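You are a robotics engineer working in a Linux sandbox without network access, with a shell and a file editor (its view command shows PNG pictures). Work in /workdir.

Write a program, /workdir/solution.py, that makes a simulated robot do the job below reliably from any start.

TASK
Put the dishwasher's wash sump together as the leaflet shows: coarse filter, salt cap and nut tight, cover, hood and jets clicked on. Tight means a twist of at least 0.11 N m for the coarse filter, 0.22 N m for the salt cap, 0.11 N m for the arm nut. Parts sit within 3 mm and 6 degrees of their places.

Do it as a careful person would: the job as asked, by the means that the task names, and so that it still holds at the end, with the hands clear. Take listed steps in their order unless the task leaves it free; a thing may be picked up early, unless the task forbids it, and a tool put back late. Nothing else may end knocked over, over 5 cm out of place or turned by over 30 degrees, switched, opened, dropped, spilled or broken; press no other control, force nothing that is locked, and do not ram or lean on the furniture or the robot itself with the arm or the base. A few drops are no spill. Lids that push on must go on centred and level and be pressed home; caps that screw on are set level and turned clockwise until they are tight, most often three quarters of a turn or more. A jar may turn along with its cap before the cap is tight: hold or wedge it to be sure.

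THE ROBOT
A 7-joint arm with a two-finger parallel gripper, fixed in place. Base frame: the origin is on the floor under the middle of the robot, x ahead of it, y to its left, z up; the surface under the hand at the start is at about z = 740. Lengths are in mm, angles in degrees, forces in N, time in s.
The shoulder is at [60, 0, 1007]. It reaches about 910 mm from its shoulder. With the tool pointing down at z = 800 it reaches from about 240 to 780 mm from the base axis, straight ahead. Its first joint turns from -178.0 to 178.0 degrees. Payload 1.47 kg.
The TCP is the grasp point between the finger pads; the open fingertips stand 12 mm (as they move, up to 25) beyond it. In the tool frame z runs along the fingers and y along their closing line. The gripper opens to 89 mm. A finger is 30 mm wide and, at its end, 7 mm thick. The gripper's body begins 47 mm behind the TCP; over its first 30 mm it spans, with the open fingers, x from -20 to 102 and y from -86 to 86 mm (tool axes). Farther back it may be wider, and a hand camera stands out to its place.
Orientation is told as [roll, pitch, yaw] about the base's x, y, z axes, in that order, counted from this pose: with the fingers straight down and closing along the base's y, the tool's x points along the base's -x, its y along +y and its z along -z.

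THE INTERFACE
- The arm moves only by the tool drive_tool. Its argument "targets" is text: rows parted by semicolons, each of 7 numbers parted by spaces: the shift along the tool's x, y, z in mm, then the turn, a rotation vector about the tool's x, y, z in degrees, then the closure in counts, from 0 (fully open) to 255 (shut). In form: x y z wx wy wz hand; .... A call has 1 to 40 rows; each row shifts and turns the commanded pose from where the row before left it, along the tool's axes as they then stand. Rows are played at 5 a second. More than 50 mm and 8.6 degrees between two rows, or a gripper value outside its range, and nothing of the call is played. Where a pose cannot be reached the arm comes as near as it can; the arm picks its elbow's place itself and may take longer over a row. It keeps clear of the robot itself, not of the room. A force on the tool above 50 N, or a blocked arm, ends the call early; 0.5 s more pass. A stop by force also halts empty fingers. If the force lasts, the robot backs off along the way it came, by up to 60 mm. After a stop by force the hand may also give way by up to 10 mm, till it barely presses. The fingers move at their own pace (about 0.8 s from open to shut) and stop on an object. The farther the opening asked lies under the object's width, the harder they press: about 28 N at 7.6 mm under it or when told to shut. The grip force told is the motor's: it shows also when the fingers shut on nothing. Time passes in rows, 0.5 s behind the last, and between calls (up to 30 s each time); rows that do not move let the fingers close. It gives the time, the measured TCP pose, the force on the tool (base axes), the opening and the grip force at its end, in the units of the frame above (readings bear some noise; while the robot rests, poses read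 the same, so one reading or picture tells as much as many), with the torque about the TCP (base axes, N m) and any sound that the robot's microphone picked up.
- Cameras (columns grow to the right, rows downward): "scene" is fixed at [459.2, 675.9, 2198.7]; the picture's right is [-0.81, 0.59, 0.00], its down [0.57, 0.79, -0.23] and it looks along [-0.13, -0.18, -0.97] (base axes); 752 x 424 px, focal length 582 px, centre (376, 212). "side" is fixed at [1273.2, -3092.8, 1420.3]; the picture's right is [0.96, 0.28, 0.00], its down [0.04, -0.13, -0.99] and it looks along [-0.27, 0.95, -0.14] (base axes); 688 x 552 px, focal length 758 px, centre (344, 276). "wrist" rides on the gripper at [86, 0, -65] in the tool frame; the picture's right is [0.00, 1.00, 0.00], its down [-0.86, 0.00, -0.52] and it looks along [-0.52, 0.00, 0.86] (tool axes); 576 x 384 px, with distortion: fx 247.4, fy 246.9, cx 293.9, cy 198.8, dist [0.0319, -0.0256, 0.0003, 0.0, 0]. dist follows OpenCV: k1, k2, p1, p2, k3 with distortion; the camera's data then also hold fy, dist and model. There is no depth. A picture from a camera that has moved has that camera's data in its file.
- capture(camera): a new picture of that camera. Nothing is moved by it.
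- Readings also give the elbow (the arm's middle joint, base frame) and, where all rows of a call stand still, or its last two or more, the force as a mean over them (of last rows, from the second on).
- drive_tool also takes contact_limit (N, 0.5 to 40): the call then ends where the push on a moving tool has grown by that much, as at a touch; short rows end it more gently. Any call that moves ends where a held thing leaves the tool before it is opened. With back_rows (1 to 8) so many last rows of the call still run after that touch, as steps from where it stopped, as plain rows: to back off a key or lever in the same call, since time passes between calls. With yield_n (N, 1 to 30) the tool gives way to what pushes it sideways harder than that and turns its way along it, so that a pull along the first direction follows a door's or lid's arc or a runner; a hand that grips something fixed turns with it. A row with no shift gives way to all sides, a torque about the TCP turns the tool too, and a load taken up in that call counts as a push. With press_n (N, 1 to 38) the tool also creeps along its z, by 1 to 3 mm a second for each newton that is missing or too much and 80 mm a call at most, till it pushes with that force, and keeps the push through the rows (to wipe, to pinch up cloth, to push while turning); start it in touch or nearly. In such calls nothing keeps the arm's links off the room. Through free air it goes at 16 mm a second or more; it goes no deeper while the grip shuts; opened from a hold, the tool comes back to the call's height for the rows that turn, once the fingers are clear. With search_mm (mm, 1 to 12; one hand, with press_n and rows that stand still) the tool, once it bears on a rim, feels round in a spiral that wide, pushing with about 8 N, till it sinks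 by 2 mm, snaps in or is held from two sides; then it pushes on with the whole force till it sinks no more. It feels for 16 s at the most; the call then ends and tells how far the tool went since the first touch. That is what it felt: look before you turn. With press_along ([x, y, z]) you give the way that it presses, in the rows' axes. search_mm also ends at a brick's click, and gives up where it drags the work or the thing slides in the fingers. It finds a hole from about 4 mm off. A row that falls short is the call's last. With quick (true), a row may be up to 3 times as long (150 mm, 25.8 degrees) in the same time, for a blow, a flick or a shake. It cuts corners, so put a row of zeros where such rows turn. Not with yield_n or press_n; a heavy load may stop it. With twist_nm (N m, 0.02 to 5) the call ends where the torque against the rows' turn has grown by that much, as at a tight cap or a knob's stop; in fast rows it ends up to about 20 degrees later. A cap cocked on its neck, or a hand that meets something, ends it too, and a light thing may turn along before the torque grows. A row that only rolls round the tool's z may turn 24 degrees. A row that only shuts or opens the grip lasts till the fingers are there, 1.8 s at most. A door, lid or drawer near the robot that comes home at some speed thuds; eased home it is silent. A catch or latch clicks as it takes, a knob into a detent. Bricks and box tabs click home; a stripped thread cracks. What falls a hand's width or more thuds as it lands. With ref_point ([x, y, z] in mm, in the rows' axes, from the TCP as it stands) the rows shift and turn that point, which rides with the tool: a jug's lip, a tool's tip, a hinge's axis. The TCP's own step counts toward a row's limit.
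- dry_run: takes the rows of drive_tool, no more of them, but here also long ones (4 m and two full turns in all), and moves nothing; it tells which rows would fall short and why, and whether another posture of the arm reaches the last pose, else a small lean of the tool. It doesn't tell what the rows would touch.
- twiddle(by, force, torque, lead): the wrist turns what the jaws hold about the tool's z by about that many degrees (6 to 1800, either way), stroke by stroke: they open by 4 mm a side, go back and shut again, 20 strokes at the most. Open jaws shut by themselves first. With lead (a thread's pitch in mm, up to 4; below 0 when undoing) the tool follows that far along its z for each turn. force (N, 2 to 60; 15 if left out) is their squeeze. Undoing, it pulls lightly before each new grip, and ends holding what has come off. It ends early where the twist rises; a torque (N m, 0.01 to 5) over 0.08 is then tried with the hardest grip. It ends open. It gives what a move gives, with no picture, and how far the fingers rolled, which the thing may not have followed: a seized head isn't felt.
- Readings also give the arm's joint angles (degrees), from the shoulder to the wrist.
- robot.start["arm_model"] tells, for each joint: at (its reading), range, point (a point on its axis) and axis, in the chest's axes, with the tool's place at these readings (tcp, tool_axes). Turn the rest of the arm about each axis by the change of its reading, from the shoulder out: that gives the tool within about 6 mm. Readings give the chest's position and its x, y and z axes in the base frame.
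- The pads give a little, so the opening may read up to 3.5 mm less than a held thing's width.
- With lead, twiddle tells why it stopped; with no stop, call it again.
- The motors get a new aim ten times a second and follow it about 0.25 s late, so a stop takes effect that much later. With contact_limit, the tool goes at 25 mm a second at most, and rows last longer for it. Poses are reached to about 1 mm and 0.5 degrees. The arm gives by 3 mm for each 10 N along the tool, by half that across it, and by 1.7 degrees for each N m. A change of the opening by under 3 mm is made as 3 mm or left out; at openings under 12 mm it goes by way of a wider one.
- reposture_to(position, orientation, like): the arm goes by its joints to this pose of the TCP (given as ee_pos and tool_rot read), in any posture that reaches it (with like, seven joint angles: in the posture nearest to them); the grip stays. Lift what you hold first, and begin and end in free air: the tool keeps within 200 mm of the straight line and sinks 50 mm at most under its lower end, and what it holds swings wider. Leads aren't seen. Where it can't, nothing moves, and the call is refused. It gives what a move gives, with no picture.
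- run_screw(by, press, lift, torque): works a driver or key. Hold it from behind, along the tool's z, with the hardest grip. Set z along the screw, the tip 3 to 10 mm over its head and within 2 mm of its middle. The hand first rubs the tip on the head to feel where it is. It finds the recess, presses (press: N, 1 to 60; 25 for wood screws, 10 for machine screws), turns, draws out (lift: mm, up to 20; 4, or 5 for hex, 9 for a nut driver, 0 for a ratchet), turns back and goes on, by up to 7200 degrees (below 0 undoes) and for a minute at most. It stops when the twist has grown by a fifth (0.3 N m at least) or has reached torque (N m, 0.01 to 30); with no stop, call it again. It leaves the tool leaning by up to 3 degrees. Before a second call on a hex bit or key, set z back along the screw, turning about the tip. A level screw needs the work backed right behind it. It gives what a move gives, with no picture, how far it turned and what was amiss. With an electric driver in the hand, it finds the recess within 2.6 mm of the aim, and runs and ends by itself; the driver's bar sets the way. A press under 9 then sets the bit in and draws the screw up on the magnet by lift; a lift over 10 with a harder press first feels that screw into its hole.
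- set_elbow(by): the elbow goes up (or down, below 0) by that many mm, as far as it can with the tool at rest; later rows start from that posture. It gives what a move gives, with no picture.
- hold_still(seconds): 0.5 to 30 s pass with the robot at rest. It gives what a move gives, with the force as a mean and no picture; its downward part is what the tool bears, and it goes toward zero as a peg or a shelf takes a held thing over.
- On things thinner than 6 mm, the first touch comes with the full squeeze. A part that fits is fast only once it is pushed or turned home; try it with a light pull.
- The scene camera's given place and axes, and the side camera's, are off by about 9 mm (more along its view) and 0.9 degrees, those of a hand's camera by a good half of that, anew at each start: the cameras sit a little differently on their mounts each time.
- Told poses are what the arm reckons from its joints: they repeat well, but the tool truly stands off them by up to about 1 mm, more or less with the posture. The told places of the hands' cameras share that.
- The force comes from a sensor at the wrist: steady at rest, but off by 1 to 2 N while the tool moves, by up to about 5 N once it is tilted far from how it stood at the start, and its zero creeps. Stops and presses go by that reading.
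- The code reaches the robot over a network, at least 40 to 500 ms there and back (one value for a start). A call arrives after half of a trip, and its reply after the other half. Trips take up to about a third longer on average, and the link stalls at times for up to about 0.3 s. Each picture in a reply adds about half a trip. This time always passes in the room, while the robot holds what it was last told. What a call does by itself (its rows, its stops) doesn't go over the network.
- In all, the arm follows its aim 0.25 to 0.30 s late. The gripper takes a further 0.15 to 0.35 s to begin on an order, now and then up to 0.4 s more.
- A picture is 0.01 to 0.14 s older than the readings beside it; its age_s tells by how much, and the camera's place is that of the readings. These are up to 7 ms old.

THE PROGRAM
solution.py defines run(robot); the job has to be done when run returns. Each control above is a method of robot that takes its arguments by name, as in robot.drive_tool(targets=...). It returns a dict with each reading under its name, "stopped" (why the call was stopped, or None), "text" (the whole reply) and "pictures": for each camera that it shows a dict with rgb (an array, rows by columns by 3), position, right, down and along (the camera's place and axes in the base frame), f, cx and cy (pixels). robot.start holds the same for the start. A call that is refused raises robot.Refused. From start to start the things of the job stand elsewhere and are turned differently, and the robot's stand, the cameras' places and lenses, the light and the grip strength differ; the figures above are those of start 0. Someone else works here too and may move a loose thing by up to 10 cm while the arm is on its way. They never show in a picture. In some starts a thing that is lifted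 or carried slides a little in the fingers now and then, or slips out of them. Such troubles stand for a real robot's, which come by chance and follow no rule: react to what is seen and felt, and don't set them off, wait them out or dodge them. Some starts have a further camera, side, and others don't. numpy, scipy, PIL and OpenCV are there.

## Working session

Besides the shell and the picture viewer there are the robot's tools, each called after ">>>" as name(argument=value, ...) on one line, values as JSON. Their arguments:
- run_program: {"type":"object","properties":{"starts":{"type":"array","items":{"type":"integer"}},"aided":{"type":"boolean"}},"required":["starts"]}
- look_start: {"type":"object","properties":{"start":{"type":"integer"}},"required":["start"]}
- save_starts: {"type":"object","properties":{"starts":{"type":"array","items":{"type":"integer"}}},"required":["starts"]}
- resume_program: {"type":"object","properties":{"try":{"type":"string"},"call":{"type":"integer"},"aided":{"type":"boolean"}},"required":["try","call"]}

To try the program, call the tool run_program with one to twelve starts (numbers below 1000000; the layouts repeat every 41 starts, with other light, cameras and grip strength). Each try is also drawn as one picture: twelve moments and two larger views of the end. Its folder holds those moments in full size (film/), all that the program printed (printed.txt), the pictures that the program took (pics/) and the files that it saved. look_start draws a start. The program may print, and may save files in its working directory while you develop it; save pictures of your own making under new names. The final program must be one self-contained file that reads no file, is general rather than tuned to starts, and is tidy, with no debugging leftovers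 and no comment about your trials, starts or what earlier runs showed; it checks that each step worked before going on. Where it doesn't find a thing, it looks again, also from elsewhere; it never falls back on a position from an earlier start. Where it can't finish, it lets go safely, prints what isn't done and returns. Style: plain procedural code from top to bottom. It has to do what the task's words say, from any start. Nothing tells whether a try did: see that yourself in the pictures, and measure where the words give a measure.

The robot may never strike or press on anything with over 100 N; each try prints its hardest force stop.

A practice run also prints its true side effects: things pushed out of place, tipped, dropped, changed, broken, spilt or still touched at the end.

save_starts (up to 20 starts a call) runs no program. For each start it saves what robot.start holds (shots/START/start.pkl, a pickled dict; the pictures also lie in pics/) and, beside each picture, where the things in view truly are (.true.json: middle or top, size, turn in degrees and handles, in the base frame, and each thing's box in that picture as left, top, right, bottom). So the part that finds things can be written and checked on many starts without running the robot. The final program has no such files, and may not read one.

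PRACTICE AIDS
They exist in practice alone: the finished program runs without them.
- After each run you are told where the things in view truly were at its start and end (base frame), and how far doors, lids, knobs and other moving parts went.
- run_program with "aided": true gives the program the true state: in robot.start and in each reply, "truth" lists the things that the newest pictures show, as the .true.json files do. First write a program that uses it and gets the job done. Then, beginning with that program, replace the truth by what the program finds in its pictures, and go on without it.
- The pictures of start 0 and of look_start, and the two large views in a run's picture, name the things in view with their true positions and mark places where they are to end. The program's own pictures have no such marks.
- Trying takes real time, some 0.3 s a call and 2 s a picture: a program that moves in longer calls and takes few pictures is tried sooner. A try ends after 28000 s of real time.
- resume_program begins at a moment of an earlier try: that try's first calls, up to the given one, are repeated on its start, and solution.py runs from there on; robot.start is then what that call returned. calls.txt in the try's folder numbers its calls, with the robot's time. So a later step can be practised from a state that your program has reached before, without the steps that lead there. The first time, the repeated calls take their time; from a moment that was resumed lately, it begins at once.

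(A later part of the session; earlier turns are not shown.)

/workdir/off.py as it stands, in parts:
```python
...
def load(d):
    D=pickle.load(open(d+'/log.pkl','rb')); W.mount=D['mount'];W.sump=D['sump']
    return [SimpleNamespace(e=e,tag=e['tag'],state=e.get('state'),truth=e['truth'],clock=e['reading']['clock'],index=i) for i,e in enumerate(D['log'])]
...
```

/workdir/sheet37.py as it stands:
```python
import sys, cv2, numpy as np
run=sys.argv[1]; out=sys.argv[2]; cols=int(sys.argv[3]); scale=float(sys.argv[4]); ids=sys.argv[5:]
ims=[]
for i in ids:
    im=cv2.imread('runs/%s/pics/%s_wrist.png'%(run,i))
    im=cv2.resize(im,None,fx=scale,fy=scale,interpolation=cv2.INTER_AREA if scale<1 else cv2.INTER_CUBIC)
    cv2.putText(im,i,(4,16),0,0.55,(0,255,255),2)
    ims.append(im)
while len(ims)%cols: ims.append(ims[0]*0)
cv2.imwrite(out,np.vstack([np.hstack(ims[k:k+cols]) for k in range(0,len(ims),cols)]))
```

View /workdir/runs/041_start35/film.png

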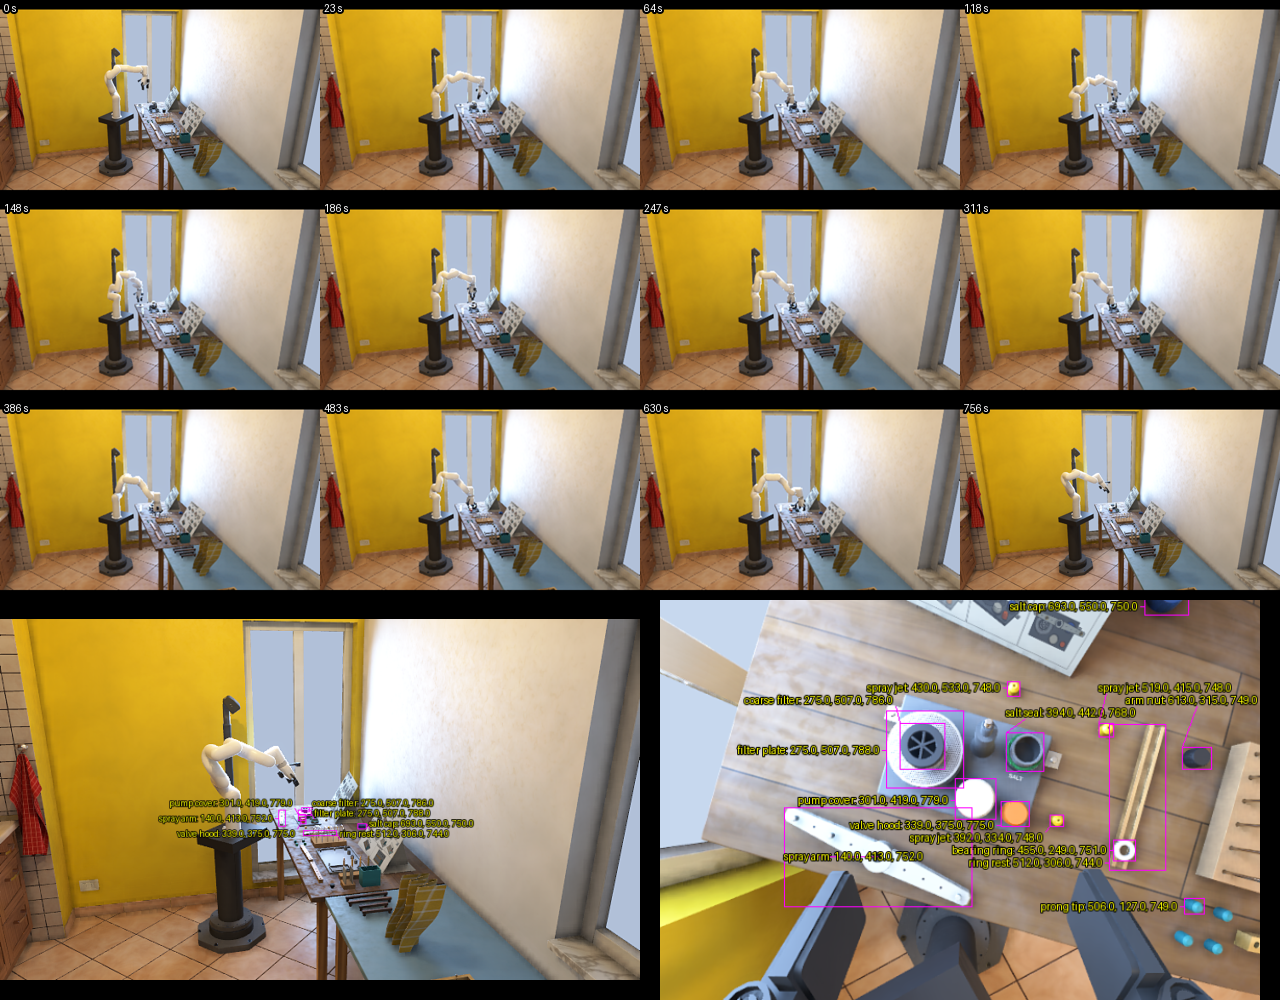

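```bash
cd /workdir; for s in 35 32 36; do ls runs/041_start$s/pics | grep wrist.png | sed 's/_wrist.png//' | sort -n | tr '\n' ' '; echo; echo; done
```

```text
000 003 008 010 014 018 022 024 027 029 034 036 041 044 050 052 055 057 059 062 065 068 079 087 090 100 107 112 123 145 147 159 166 173 187 197 206 209 219 227 233 238 243 249 254 258 261 270 290 294 310 320 339 343 352 360 365 371 376 383 387 389 392 394 397 400 402 405 408 411 414 416 419 423 425 428 430 432 435 437 440 444 447 449 452 455 459 463 466 469 472 474 477 480 482 484 486 489 491 

000 004 008 010 013 015 018 021 024 026 031 033 038 042 048 051 053 056 059 064 066 069 080 092 095 097 099 101 106 108 111 114 118 136 139 141 143 145 150 152 154 158 161 177 179 181 183 185 190 192 194 198 201 218 220 222 224 226 230 233 235 238 241 257 260 262 264 266 270 272 274 278 281 298 300 303 305 307 311 313 315 317 321 337 339 341 343 345 349 352 354 357 360 362 364 367 370 373 376 395 397 399 401 405 409 411 413 416 419 421 423 425 429 432 435 451 453 455 457 459 462 465 467 471 474 477 479 481 484 487 490 508 510 512 514 516 520 522 524 528 531 533 535 537 540 542 545 562 565 568 590 593 596 598 610 616 619 633 635 637 639 641 646 648 651 654 657 659 667 673 675 684 709 711 720 727 731 740 748 751 760 768 773 778 784 789 794 802 804 813 831 836 846 863 866 875 881 886 891 896 902 907 914 923 926 935 992 994 1004 1012 1014 1024 1032 1033 1036 1046 1107 1110 1120 1145 1156 1179 1189 

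000 004 006 009 014 017 021 025 027 030 032 036 038 043 045 051 054 058 063 067 073 075 078 087 097 100 111 120 124 133 158 161 179 190 201 207 216 224 229 240 247 252 256 258 267 301 307 318 332 334 343 352 357 363 365 375 481 484 493 502 508 523 532 540 541 547 557 622 626 634 659 671 689 698 729 731 735 740 743 748 750 753 756 759 762 764 766 769 773 775 777 779 783 787 790 795 798 801 803 806 809 813 816 820 823 825 827 829 833 837 839 843 846 
```

```bash
cd /workdir; python sheet37.py 041_start35 /tmp/s1.png 3 1.0 050 052 055 057 059 062 065 003 000; python sheet37.py 041_start32 /tmp/s2.png 4 0.75 069 080 108 111 114 118 154 158 161 194 198 201 238 241 281 321 376 435 490 545
```

```text
(no output)
```

View /tmp/s1.png

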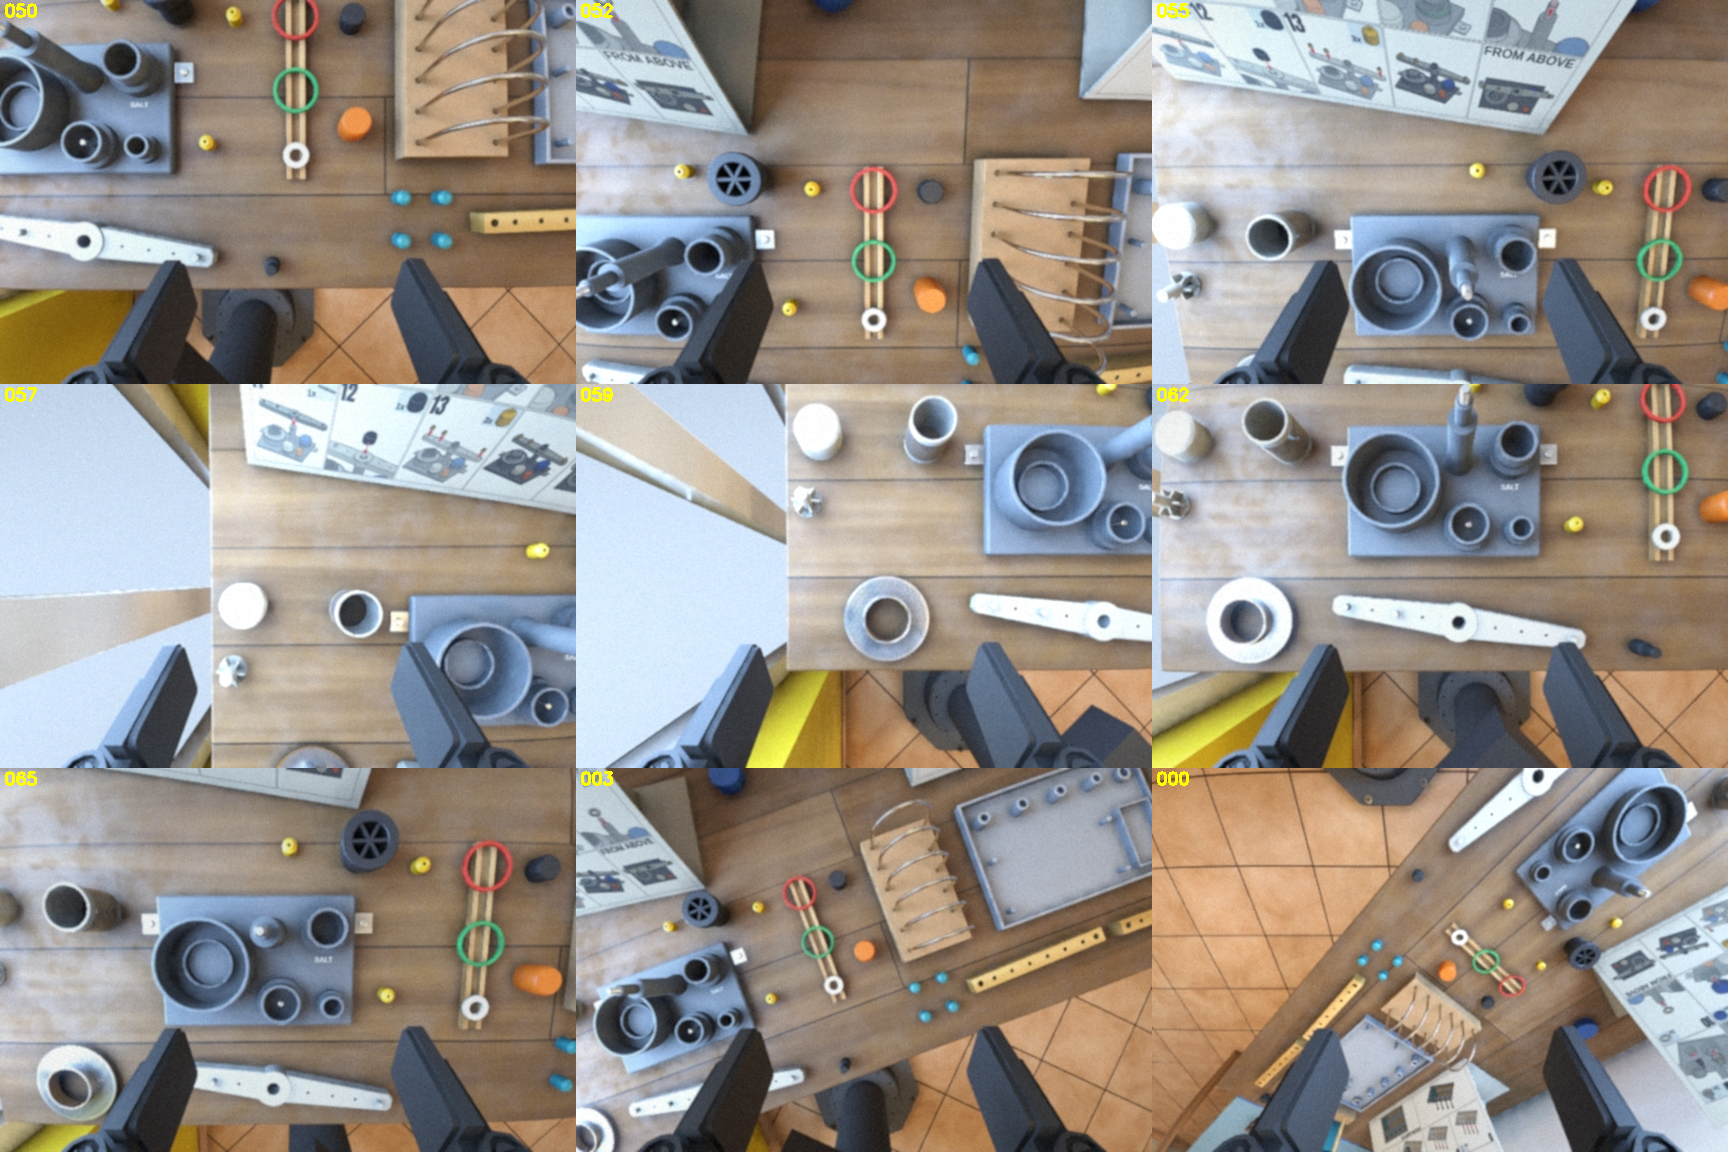

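View /tmp/s2.png

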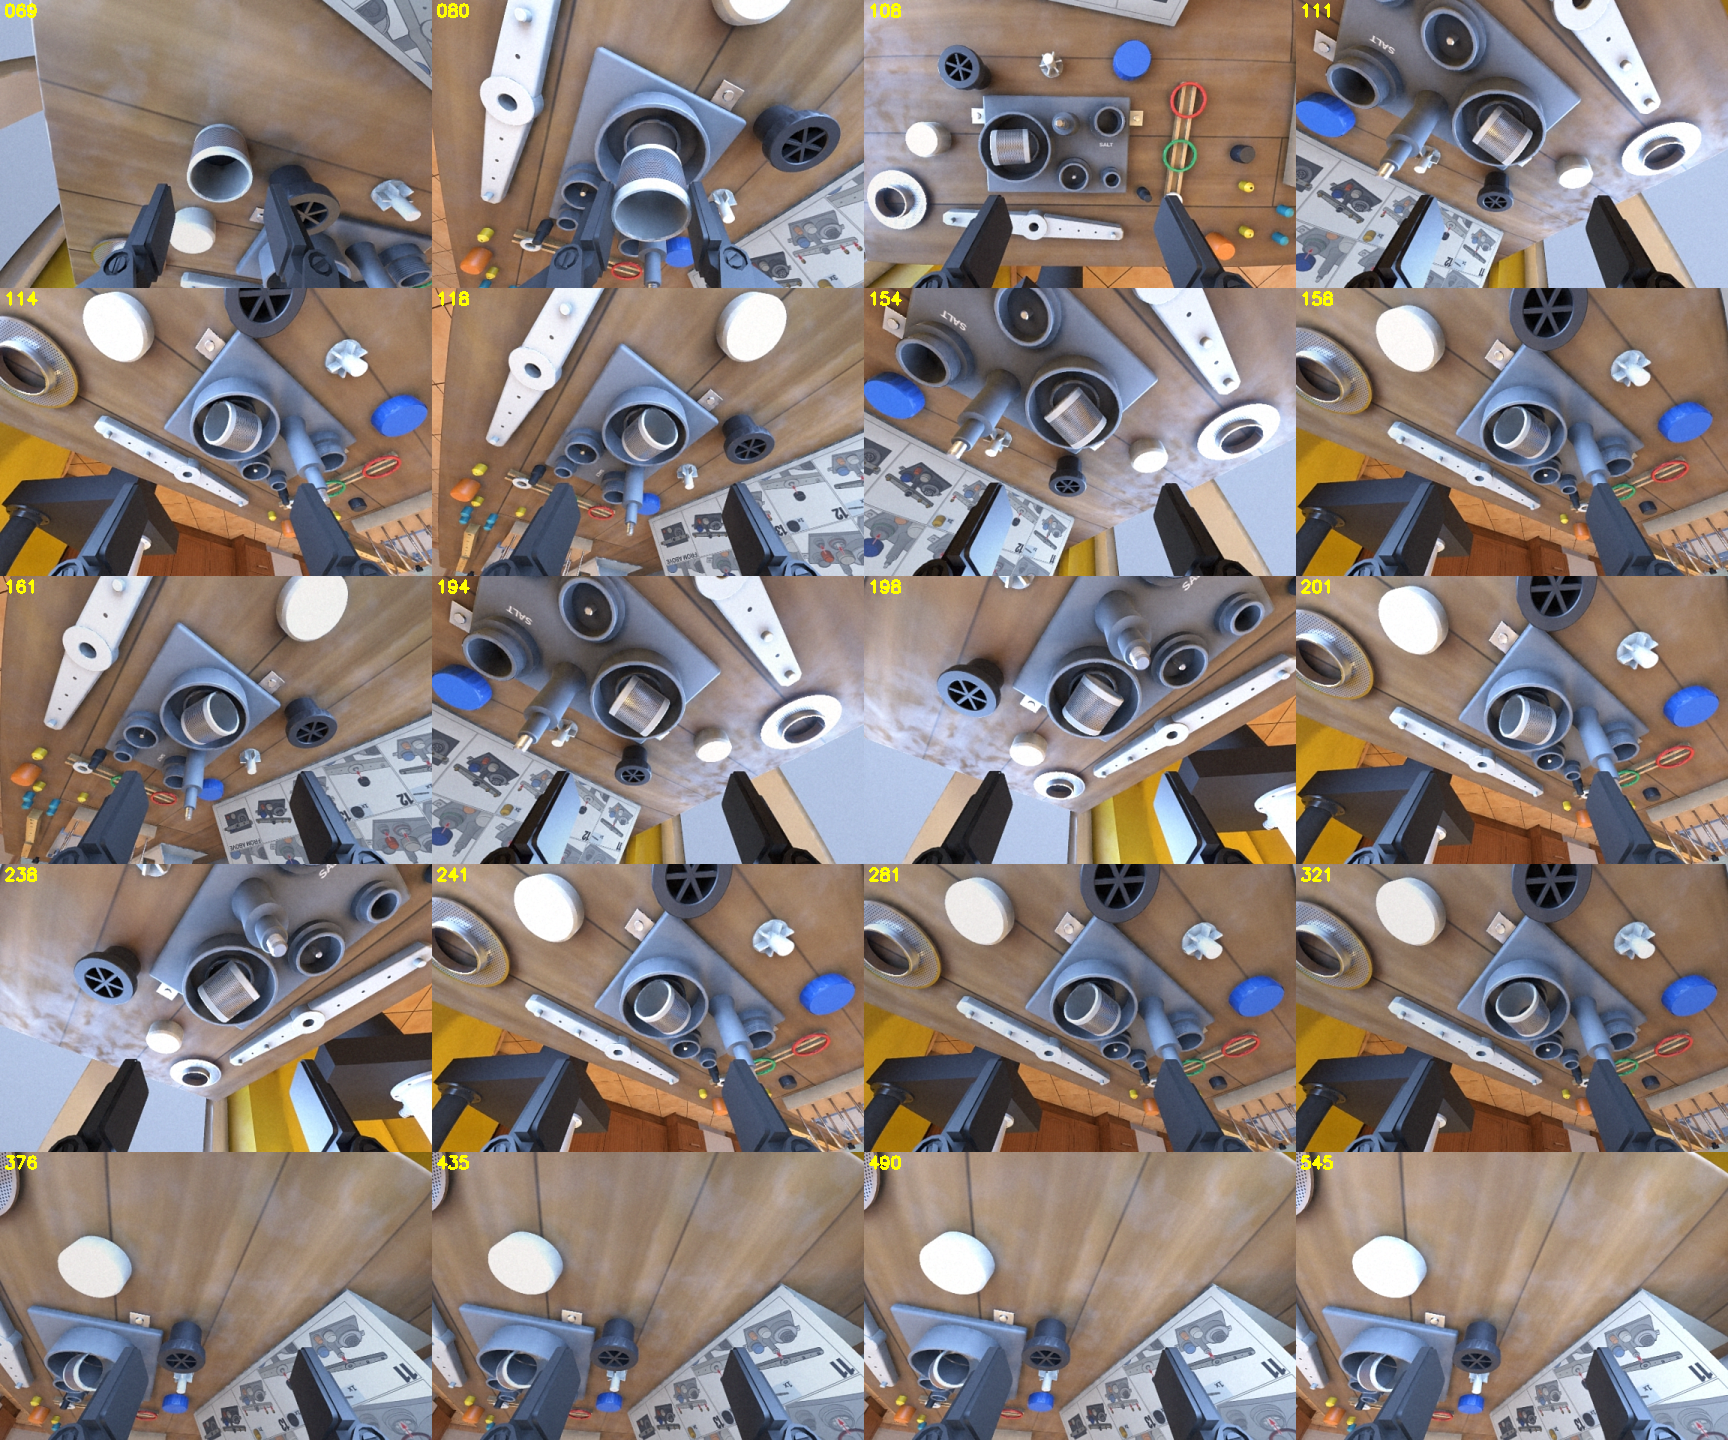

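```bash
cd /workdir; tail -175 runs/041_start36/calls.txt | head -75 | awk '{printf "%s:%s:%s ", $1,$2,substr($4,1,3)}'; echo; python sheet37.py 041_start36 /tmp/s1.png 3 0.8 634 659 671 689 698 748; python - <<'E'
import glob,json,numpy as np
seen={}
for d in sorted(glob.glob('shots/*')):
    T=[]
    for f in glob.glob(d+'/**/*true.json',recursive=True):
        x=json.load(open(f)); T+= x if isinstance(x,list) else x.get('things',[])
    for t in T: seen.setdefault(t['name'],[]).append((d,t))
for k,v in seen.items(): print(k,len(v),v[0][0],{a:b for a,b in v[0][1].items() if a not in('box','name')})
E
```

```text
618:1049.5:rep 619:1049.7:cap 620:1051.1:dri 621:1053.8:dri 622:1056.5:dri 623:1057.6:dri 624:1058.6:dri 625:1059.7:dri 626:1060.8:dri 627:1061.9:dri 628:1063.0:dri 629:1064.1:dri 630:1065.5:dri 631:1067.0:dri 632:1068.9:dri 633:1070.2:dri 634:1072.0:dri 635:1073.2:rep 636:1074.3:dri 637:1074.4:cap 638:1075.6:dri 639:1078.3:dri 640:1080.6:dri 641:1082.1:dri 642:1083.6:dri 643:1084.7:dri 644:1086.2:dri 645:1086.3:cap 646:1087.6:dri 647:1090.3:dri 648:1091.4:dri 649:1092.5:dri 650:1095.0:dri 651:1096.1:dri 652:1097.2:dri 653:1098.2:dri 654:1099.3:dri 655:1100.4:dri 656:1101.5:dri 657:1102.6:dri 658:1103.7:dri 659:1104.7:dri 660:1105.8:dri 661:1106.9:dri 662:1108.0:dri 663:1109.7:dri 664:1111.0:dri 665:1113.7:dri 666:1115.0:dri 667:1116.1:dri 668:1118.0:dri 669:1121.4:dri 670:1122.7:rep 671:1123.7:rep 672:1125.4:dri 673:1126.7:rep 674:1128.3:dri 675:1129.6:rep 676:1129.7:cap 677:1131.9:dri 678:1132.0:cap 679:1134.2:dri 680:1135.5:rep 681:1136.6:rep 682:1136.8:cap 683:1139.0:dri 684:1140.2:rep 685:1141.4:rep 686:1141.5:cap 687:1143.5:dri 688:1144.7:rep 689:1144.8:cap 690:1146.5:dri 691:1147.7:rep 692:1149.0:dri 
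fine filter 90 shots/0 {'centre': [147.0, 696.0, 763.0], 'size': [47.0, 47.0, 46.0], 'yaw': -27.0, 'tilt': 0, 'foot_top_z': [740.0, 786.0]}
filter plate 90 shots/0 {'centre': [34.0, 564.0, 749.0], 'size': [98.0, 98.0, 19.0], 'yaw': 130.0, 'tilt': 0, 'foot_top_z': [740.0, 759.0]}
pump impeller 75 shots/0 {'centre': [377.0, 557.0, 757.0], 'size': [33.0, 33.0, 34.0], 'yaw': 38.0, 'tilt': 0, 'foot_top_z': [740.0, 774.0]}
pump seal 90 shots/0 {'centre': [518.0, 267.0, 751.0], 'size': [53.0, 53.0, 4.0], 'yaw': -51.0, 'tilt': 0, 'foot_top_z': [749.0, 753.0]}
check valve 84 shots/0 {'centre': [414.0, 356.0, 756.0], 'size': [18.0, 18.0, 32.0], 'yaw': -11.0, 'tilt': 0, 'foot_top_z': [740.0, 772.0]}
salt seal 84 shots/0 {'centre': [452.0, 213.0, 751.0], 'size': [51.0, 51.0, 4.0], 'yaw': -51.0, 'tilt': 0, 'foot_top_z': [749.0, 753.0]}
bearing ring 84 shots/0 {'centre': [394.0, 166.0, 751.0], 'size': [29.0, 29.0, 4.0], 'yaw': -51.0, 'tilt': 0, 'foot_top_z': [749.0, 753.0]}
spray arm 90 shots/0 {'centre': [228.0, 336.0, 752.0], 'size': [292.0, 43.0, 24.0], 'yaw': -44.0, 'tilt': 0, 'foot_top_z': [740.0, 764.0]}
coarse filter 90 shots/0 {'centre': [239.0, 670.0, 764.0], 'size': [53.0, 53.0, 48.0], 'yaw': -100.0, 'tilt': 0, 'foot_top_z': [740.0, 788.0]}
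pump cover 87 shots/0 {'centre': [163.0, 588.0, 753.0], 'size': [52.0, 52.0, 26.0], 'yaw': -156.0, 'tilt': 0, 'foot_top_z': [740.0, 766.0]}
valve hood 87 shots/0 {'centre': [366.0, 311.0, 754.0], 'size': [33.0, 33.0, 29.0], 'yaw': -21.0, 'tilt': 0, 'foot_top_z': [740.0, 769.0]}
salt cap 90 shots/0 {'centre': [507.0, 415.0, 750.0], 'size': [52.0, 52.0, 20.0], 'yaw': -49.0, 'tilt': 0, 'foot_top_z': [740.0, 760.0]}
arm nut 87 shots/0 {'centre': [478.0, 338.0, 749.0], 'size': [28.0, 28.0, 18.0], 'yaw': -85.0, 'tilt': 0, 'foot_top_z': [740.0, 758.0]}
spray jet 240 shots/0 {'centre': [232.0, 419.0, 748.0], 'size': [15.0, 15.0, 16.0], 'yaw': -170.0, 'tilt': 0, 'foot_top_z': [740.0, 756.0]}
ring rest 18 shots/1 {'centre': [522.0, 281.0, 744.0], 'size': [22.0, 215.0, 9.0], 'yaw': -44.0, 'tilt': 0, 'foot_top_z': [740.0, 749.0]}
sump leaflet 12 shots/14 {'centre': [744.0, -1.0, 873.0], 'size': [420.0, 193.0, 265.0], 'yaw': -93.0, 'tilt': 0, 'foot_top_z': [740.0, 1005.0]}
prong tip 12 shots/15 {'centre': [542.0, 21.0, 749.0], 'size': [17.0, 17.0, 18.0], 'yaw': -45.0, 'tilt': 0, 'foot_top_z': [740.0, 758.0]}
plate hoop 3 shots/5 {'centre': [656.0, 62.0, 798.0], 'size': [5.0, 90.0, 107.0], 'yaw': 45.0, 'tilt': 0, 'foot_top_z': [744.0, 851.0]}
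```

View /tmp/s1.png

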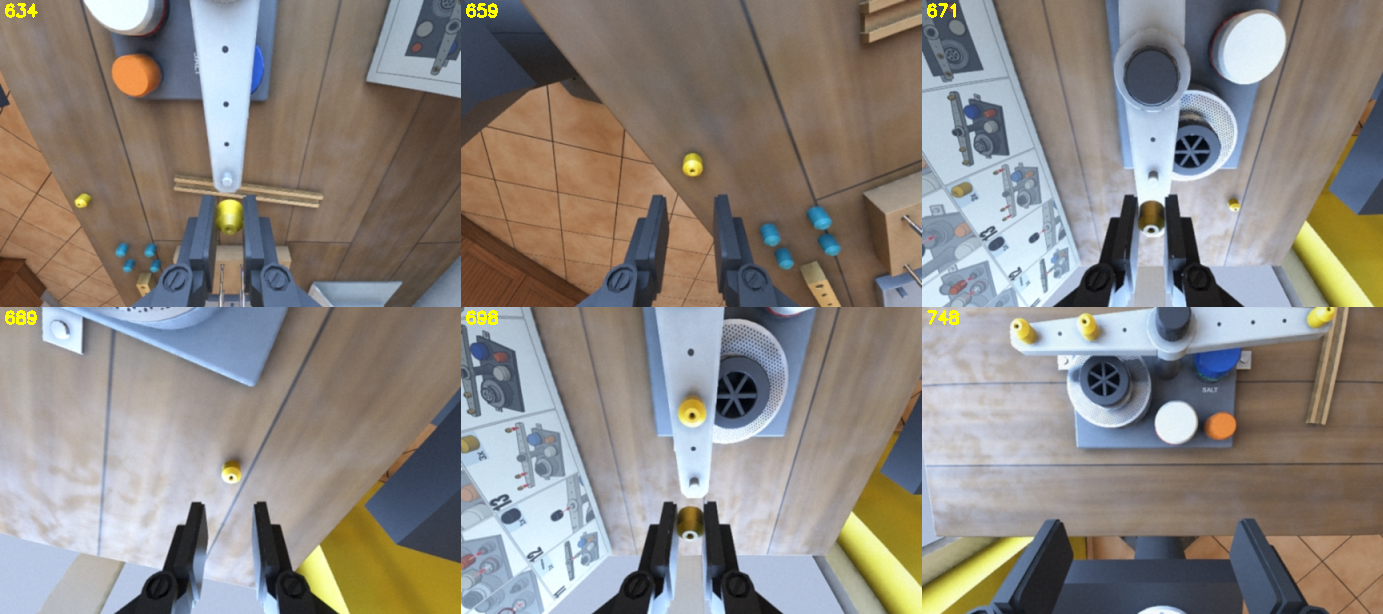

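```bash
cd /workdir; ls; wc -l src/*; cat src/a_head.py src/b_motion.py
```

```text
ba2.pkl
ba2.py
e20.py
e21.py
e30.py
e31.py
e33.py
e40.py
ed.py
f.sh
final.py
fit3.pkl
lint.py
m.png
mk.sh
mont.py
mos.py
off.py
old
pics
prof.py
runs
sc.py
sh.py
sheet37.py
shots
solution.py
src
start0
t1.py
t2.py
t3.py
v
x1.py
x2.py
x3.py
x4.py
y1.py
y2.py
y3.py
y4.py
  106 src/a_head.py
  179 src/b_motion.py
   86 src/c_camera.py
  142 src/d_sump.py
   32 src/dev.py
  169 src/e_shapes.py
  213 src/f_search.py
  196 src/g_plan.py
  201 src/g_zhunt.py
  334 src/h_handle.py
  323 src/i_steps.py
   69 src/z_run.py
   13 src/zz_dev.py
 2063 total
"""Assembles the dishwasher's wash sump in the order of its leaflet.

Lengths are in mm, angles in degrees, forces in N.  A tool pose is a position, a heading (the
compass direction of the hand camera's side) and a lean (of the fingers toward that side).
The sump's frame has u toward the leaflet, v along the sump to the left and z up from the table.
A thing's pose is its foot (the middle of its underside) and its axes.
"""
from functools import lru_cache
from itertools import product
from types import SimpleNamespace

import cv2
import numpy as np
from scipy.optimize import least_squares
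from scipy.spatial import cKDTree
from scipy.spatial.transform import Rotation

UP = np.array([0.0, 0.0, 1.0])
SHOULDER = np.array([60.0, 0.0, 1007.0])
TABLE_Z = 740.0
FULL_OPENING = 88.7
LOOK_LEAN = 31.0        # at which the hand camera looks straight down
MAX_SWING = 158.0       # heading against the arm's own bearing that the last joint allows

# Bosses of the sump: u, v, height of the rim, inner radius of the rim.
BOSSES = {
    "bowl": (0.0, 54.9, 43.3, 45.8),
    "pump": (-44.1, -26.3, 33.3, 18.3),
    "valve": (-48.2, -83.4, 31.3, 9.5),
    "salt": (37.8, -75.4, 43.3, 16.8),
    "tower": (33.8, -16.8, 84.1, 13.1),
}

# What the hand keeps clear of: the bosses, as radius and height, and blocks in the sump's frame,
# as the ranges of u and v, the height, and the spacing of the points that stand for them.
COLUMNS = (("bowl", 50, 43), ("pump", 27, 22), ("pump", 22, 33), ("valve", 14, 31), ("salt", 26, 26), ("salt", 22, 43),
           ("tower", 13.5, 84), ("tower", 7, 105), ("tower", 4.5, 118))
BLOCKS = (
    (-75.5, 75.5, -110.5, 110.5, 12, 7), (33, 57, -132, 132, 8, 10),        # the sump's base and its clamps
    (-700, 300, 390, 391, 560, 25),                                         # the wall
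    (-66, 142, -490, -372, 30, 14), (-54, 94, -478, -384, 80, 14),          # the neighbouring kit
    (-54, 94, -465, -395, 113, 14), (-190, -105, -450, -366, 20, 14),
)
LEAFLET_UNSEEN = (140, 20, 0)       # till it has been seen, the hand keeps clear of it as if it stood this near

# Half of each part's section, as (radius, height) corners.
PROFILES = {
    "fine filter": ((20.6, 0), (23.8, 0), (23.8, 45.6), (20.8, 45.6)),
    "filter plate": ((24.7, 0), (27, 0), (27, 4.4), (49.3, 4.4), (49.6, 7.3), (27.5, 7), (27.3, 18.9), (24.7, 18.6)),
    "coarse filter": ((16.5, 0), (19, 0), (19.8, 36), (26.8, 36), (26.5, 47.6), (17, 47.6)),
    "check valve": ((0, 0), (8.7, 0), (9, 15.8), (6, 21), (5.6, 31.9), (0, 31.9)),
    "impeller": ((2, 0), (17.1, 0), (17.1, 1.6), (7, 2), (7, 34), (0, 34)),
    "pump seal": ((22.7, 0), (26.6, 0), (26.6, 3.6), (22.6, 3.6)),
    "valve hood": ((13.3, 0), (16.3, 0), (16.4, 26.1), (14.3, 29), (0, 29), (0, 26), (13.3, 26)),
    "pump cover": ((22, 0), (25.9, 0), (26.1, 22.1), (23.4, 26), (0, 26), (0, 23), (22, 23)),
    "salt seal": ((21.9, 0), (25.6, 0), (25.6, 3.6), (21.8, 3.6)),
    "salt cap": ((22, 0), (25.9, 0), (25.9, 18.2), (24.5, 20), (0, 20), (0, 17), (22, 17)),
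    "bearing ring": ((7.6, 0), (14.7, 0), (14.8, 3.6), (7.3, 3.6)),
    "spray arm": ((7.2, 0), (21.7, 0), (21.7, 18), (7.2, 18)),
    "arm nut": ((4, 0), (13.9, 0), (14.1, 15.5), (12.1, 18), (0, 18), (0, 14), (4, 14)),
    "spray jet": ((4.7, 0), (7.7, 0), (8, 12), (4.4, 16), (1.6, 16), (1.8, 10), (4.7, 10)),
}
# Colours against the table's: log brightness, red over blue, green over both.
COLOURS = {
    "fine filter": (0.2, -0.16, 0), "filter plate": (0.3, -0.26, 0), "coarse filter": (-0.32, -0.4, -0.03),
    "check valve": (-0.5, -0.33, -0.02), "impeller": (0.22, -0.19, 0.01), "pump seal": (-0.04, 0.65, -0.32),
    "valve hood": (-0.06, 0.95, 0.06), "pump cover": (0.48, -0.18, 0.01), "salt seal": (0.02, -0.47, 0.47),
    "salt cap": (-0.05, -1.07, -0.07), "bearing ring": (0.55, -0.16, 0.02), "spray arm": (0.55, -0.26, 0.02),
    "arm nut": (-0.46, -0.22, -0.02), "spray jet": (0.24, 0.66, 0.33),
}
RINGS = ("pump seal", "salt seal", "bearing ring")
REVERSIBLE = RINGS + ("fine filter",)    # the same either way up
ONE_WAY_UP = REVERSIBLE + ("filter plate",)     # not looked for upside down
RAIL_HEIGHT = 9.0       # the rings come on a pair of rails
PEGS = (-128.0, 72.0, 128.0)            # along the spray arm, for the jets
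NOZZLES = (-100.0, -72.0, -42.0, 42.0, 100.0)

# How a part is gripped: the width between the fingers, the height of their tips over its foot,
# and the height of the point that they hold when it has tipped over.
GRIPS = {
    "fine filter": (47.3, 30, 23), "filter plate": (55, 10, 14), "coarse filter": (53.5, 38.5, 42),
    "check valve": (11.6, 22, 27), "impeller": (13.6, 24, 5), "pump seal": (4, 0.5, 2), "valve hood": (32.3, 10, 14),
    "pump cover": (51.8, 8, 12), "salt seal": (4, 0.5, 2), "salt cap": (52, 5, 10), "bearing ring": (29, 0.5, 2),
    "spray arm": (43.2, 4, 10), "arm nut": (27.6, 6, 9), "spray jet": (15.9, 4, 7),
}
LEAN_RANGE = (-35.0, 62.0)      # beyond it the camera or the wrist would meet the table
SEALS = {"pump seal": -115.0, "salt seal": 95.0}    # with the heading on the sump at which each is laid
SEAL_LEAN = 35.0        # a soft seal is pinched by its wall, with a corner of the fingers
CARRY_HEIGHT = 58.0     # clears every loose part, wherever it has been put
NO_HEADWAY = 28.0       # the cost of a grasp that leaves a part on its side
TRIES = 12              # for each step

W = SimpleNamespace()   # what is known about the robot and the work


class Mishap(Exception):
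    """Something went wrong that a fresh look and another try may put right."""


class NotFound(Mishap):
    """A part did not turn up in any look."""


class NoWay(Mishap):
    """A move was not begun, for want of room."""


# ---------------------------------------------------------------- moving the arm

def wrap(angle):
    return (angle + 180.0) % 360.0 - 180.0


def unit(vectors):
    return vectors / (np.linalg.norm(vectors, axis=-1, keepdims=True) + 1e-9)


def direction(angle):
    return np.array([np.cos(np.radians(angle)), np.sin(np.radians(angle)), 0.0])


def bearing(point):
    return np.degrees(np.arctan2(point[1] - SHOULDER[1], point[0] - SHOULDER[0]))


def reach(point):
    return np.hypot(point[0] - SHOULDER[0], point[1] - SHOULDER[1])


def tool_axes(heading, lean=0.0):
    """The tool's x, y and z as columns."""
    c, s = np.cos(np.radians(lean)), np.sin(np.radians(lean))
    x, z = c * direction(heading) + s * UP, s * direction(heading) - c * UP
    return np.column_stack([x, np.cross(z, x), z])


def heading_and_lean(axes):
    heading = np.degrees(np.arctan2(axes[0, 1], -axes[1, 1]))
    return heading, np.degrees(np.arctan2(axes[2, 0], -axes[2, 2]))


def measured_pose():
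    turn = Rotation.from_euler("xyz", W.reading["tool_rot"], degrees=True).as_matrix()
    return np.array(W.reading["ee_pos"], float), turn @ np.diag([-1.0, 1.0, -1.0])


def tip_length(opening):
    """How far the fingertips stand beyond the TCP."""
    return np.interp(opening, [0, 16, 26, 37, 47, 58, 68, 78, 89],
                     [24.4, 25.3, 25.2, 24.6, 23.4, 21.6, 19.4, 16.6, 12.5])


def counts(opening):
    return int(np.clip(round(255 * (1 - opening / FULL_OPENING)), 0, 255))


def joint_angles(position, axes):
    """The arm's posture for a pose, with the elbow up, and the distance from shoulder to wrist."""
    x, y, z = axes.T
    flange = position - 247 * z - SHOULDER
    forearm = unit(flange)
    for _ in range(5):
        offset = unit(forearm - (forearm @ z) * z)
        wrist = flange - 76 * offset
        span, outward = np.linalg.norm(wrist), unit(wrist * [1, 1, 0])
        rise = np.arcsin(wrist[2] / span)
        slope = rise - np.arccos(np.clip((span ** 2 + 34716) / (702.4 * span), -1, 1)) - 0.2225
        forearm = np.cos(slope) * outward + np.sin(slope) * UP
    upper = 1.3935 - rise - np.arccos(np.clip((span ** 2 - 34716) / (595.4 * span), -1, 1))
    left = np.cross(UP, outward)
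    return np.degrees([np.arctan2(outward[1], outward[0]), upper, 0, np.pi / 2 - slope - upper,
                       np.arctan2(z @ left, z @ np.cross(left, forearm)), np.arccos(forearm @ z),
                       -np.arctan2(offset @ y, offset @ x)]), span


def in_reach(position, axes, spare=8.0):
    """Whether the arm gets to this pose with its wrist well bent and its joints within range."""
    angles, span = joint_angles(position, axes)
    return (138 + spare < span < 649 - spare and abs(angles[4]) < 108 - spare
            and angles[5] > 8 + spare and abs(angles[6]) < 168 - spare)


def reposture(position, axes, share=1.0):
    """Go to a pose by the joints, that share of the way to the posture with the elbow up."""
    angles = Rotation.from_matrix(axes @ np.diag([-1.0, 1.0, -1.0])).as_euler("xyz", degrees=True)
    like = share * joint_angles(position, axes)[0] + (1 - share) * np.array(W.reading["joint angles"])
    W.reading = W.robot.reposture_to(position=position.tolist(), orientation=angles.tolist(), like=like.tolist())
    W.position, W.axes = position, axes
    check_hold()


def raise_elbow():
    """The elbow drifts sideways as the tool moves about: bring it back up, in stages that keep the tool still."""
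    before = np.inf
    while 12 < abs(W.reading["joint angles"][2]) < before - 5:
        before = abs(W.reading["joint angles"][2])
        try:
            reposture(W.position, W.axes, min(1.0, 18 / before))
        except W.robot.Refused:
            note("REFUSED")
            return
    if abs(W.reading["joint angles"][2]) > 35: note("ELBOW", W.reading["joint angles"])


def check_hold():
    if W.held and ("left the tool" in str(W.reading["stopped"]) or W.reading["width"] < min(0.55 * W.grip_width, 6)):
        kind, W.held = W.held.kind, None
        W.tumbled.add(kind)
        raise Mishap("the %s slipped out of the fingers" % kind)


def drive(poses, **options):
    """Play a list of (position, axes) as rows; returns why it stopped early, or None."""
    for first in range(0, len(poses), 40):
        rows = []
        for position, axes in poses[first:first + 40]:
            shift = W.axes.T @ (position - W.position)
            turn = Rotation.from_matrix(W.axes.T @ axes).as_rotvec(degrees=True)
            rows.append(" ".join("%.3f" % x for x in [*shift, *turn]) + " %d" % W.closure)
            W.position, W.axes = position, axes
        W.reading = W.robot.drive_tool(targets="; ".join(rows), **options)
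        W.heard += str(W.reading.get("heard") or "")
        if W.reading.get("heard"): note("heard", W.reading["heard"])
        stopped = W.reading["stopped"]
        if stopped:
            if "as was asked" not in stopped: note("STOP", stopped[:70], W.reading["width"], W.reading["ee_pos"], W.reading["wrist_force"])
            W.position, W.axes = measured_pose()
        check_hold()
        if stopped:
            return stopped
    return None


def path_from(start, heading0, lean0, position, heading, lean, step):
    """Poses along a straight line that bends round the robot, with the wrist within its range."""
    heading0 = bearing(start) + wrap(heading0 - bearing(start))
    heading = bearing(position) + wrap(heading - bearing(position))
    swing0, swing = heading0 - bearing(start), heading - bearing(position)
    nearest = min(reach(start), reach(position), 300.0)
    t = np.linspace(0, 1, 201)
    points = start + t[:, None] * (position - start)
    flat = points[:, :2] - SHOULDER[:2]
    points[:, :2] = SHOULDER[:2] + flat * np.maximum(1, nearest / np.hypot(*flat.T))[:, None]
    headings = heading0 + t * (heading - heading0)
    limit = max(abs(swing0), abs(swing), MAX_SWING)
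    headings = np.clip(headings, bearing(points.T) - limit, bearing(points.T) + limit)
    leans = lean0 + t * (lean - lean0)
    cost = np.maximum(np.linalg.norm(np.diff(points, axis=0), axis=1) / step,
                      np.hypot(np.diff(headings), np.diff(leans)) / 7.5)
    cost = np.r_[0, np.cumsum(cost + 1e-9)]
    marks = np.linspace(0, cost[-1], int(np.ceil(cost[-1])) + 1)[1:]
    table = np.column_stack([np.interp(marks, cost, x) for x in (*points.T, headings, leans)])
    return [(row[:3], tool_axes(row[3], row[4])) for row in table]


def move(position, heading=None, lean=None, step=40.0, **options):
    """Move along a line and come to rest; returns why it stopped early, or None."""
    now = heading_and_lean(W.axes)
    poses = path_from(W.position, *now, np.array(position, float), now[0] if heading is None else heading,
                      now[1] if lean is None else lean, step)
    return drive(poses + poses[-1:], **options)


def correct_pose(tolerance):
    """In free air, take out what is left between the pose asked for and the pose reached."""
    goal = W.position, *heading_and_lean(W.axes)
    for _ in range(2):
        position, axes = measured_pose()
        miss, askew = position - goal[0], np.degrees(Rotation.from_matrix(axes.T @ W.axes).magnitude())
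        if np.hypot(*miss[:2]) < tolerance and abs(miss[2]) < 0.7 and askew < 0.6:
            return
        W.position, W.axes = W.position + 0.7 * miss, W.axes if askew < 0.6 else axes
        move(*goal)
    if np.linalg.norm(measured_pose()[0] - goal[0]) > 3:
        raise Mishap("the arm does not reach its pose")


def set_opening(opening):
    W.closure = counts(opening)
    drive([(W.position, W.axes)])
    return W.reading["width"]


def force():
    return np.array(W.reading["wrist_force"], float)
```

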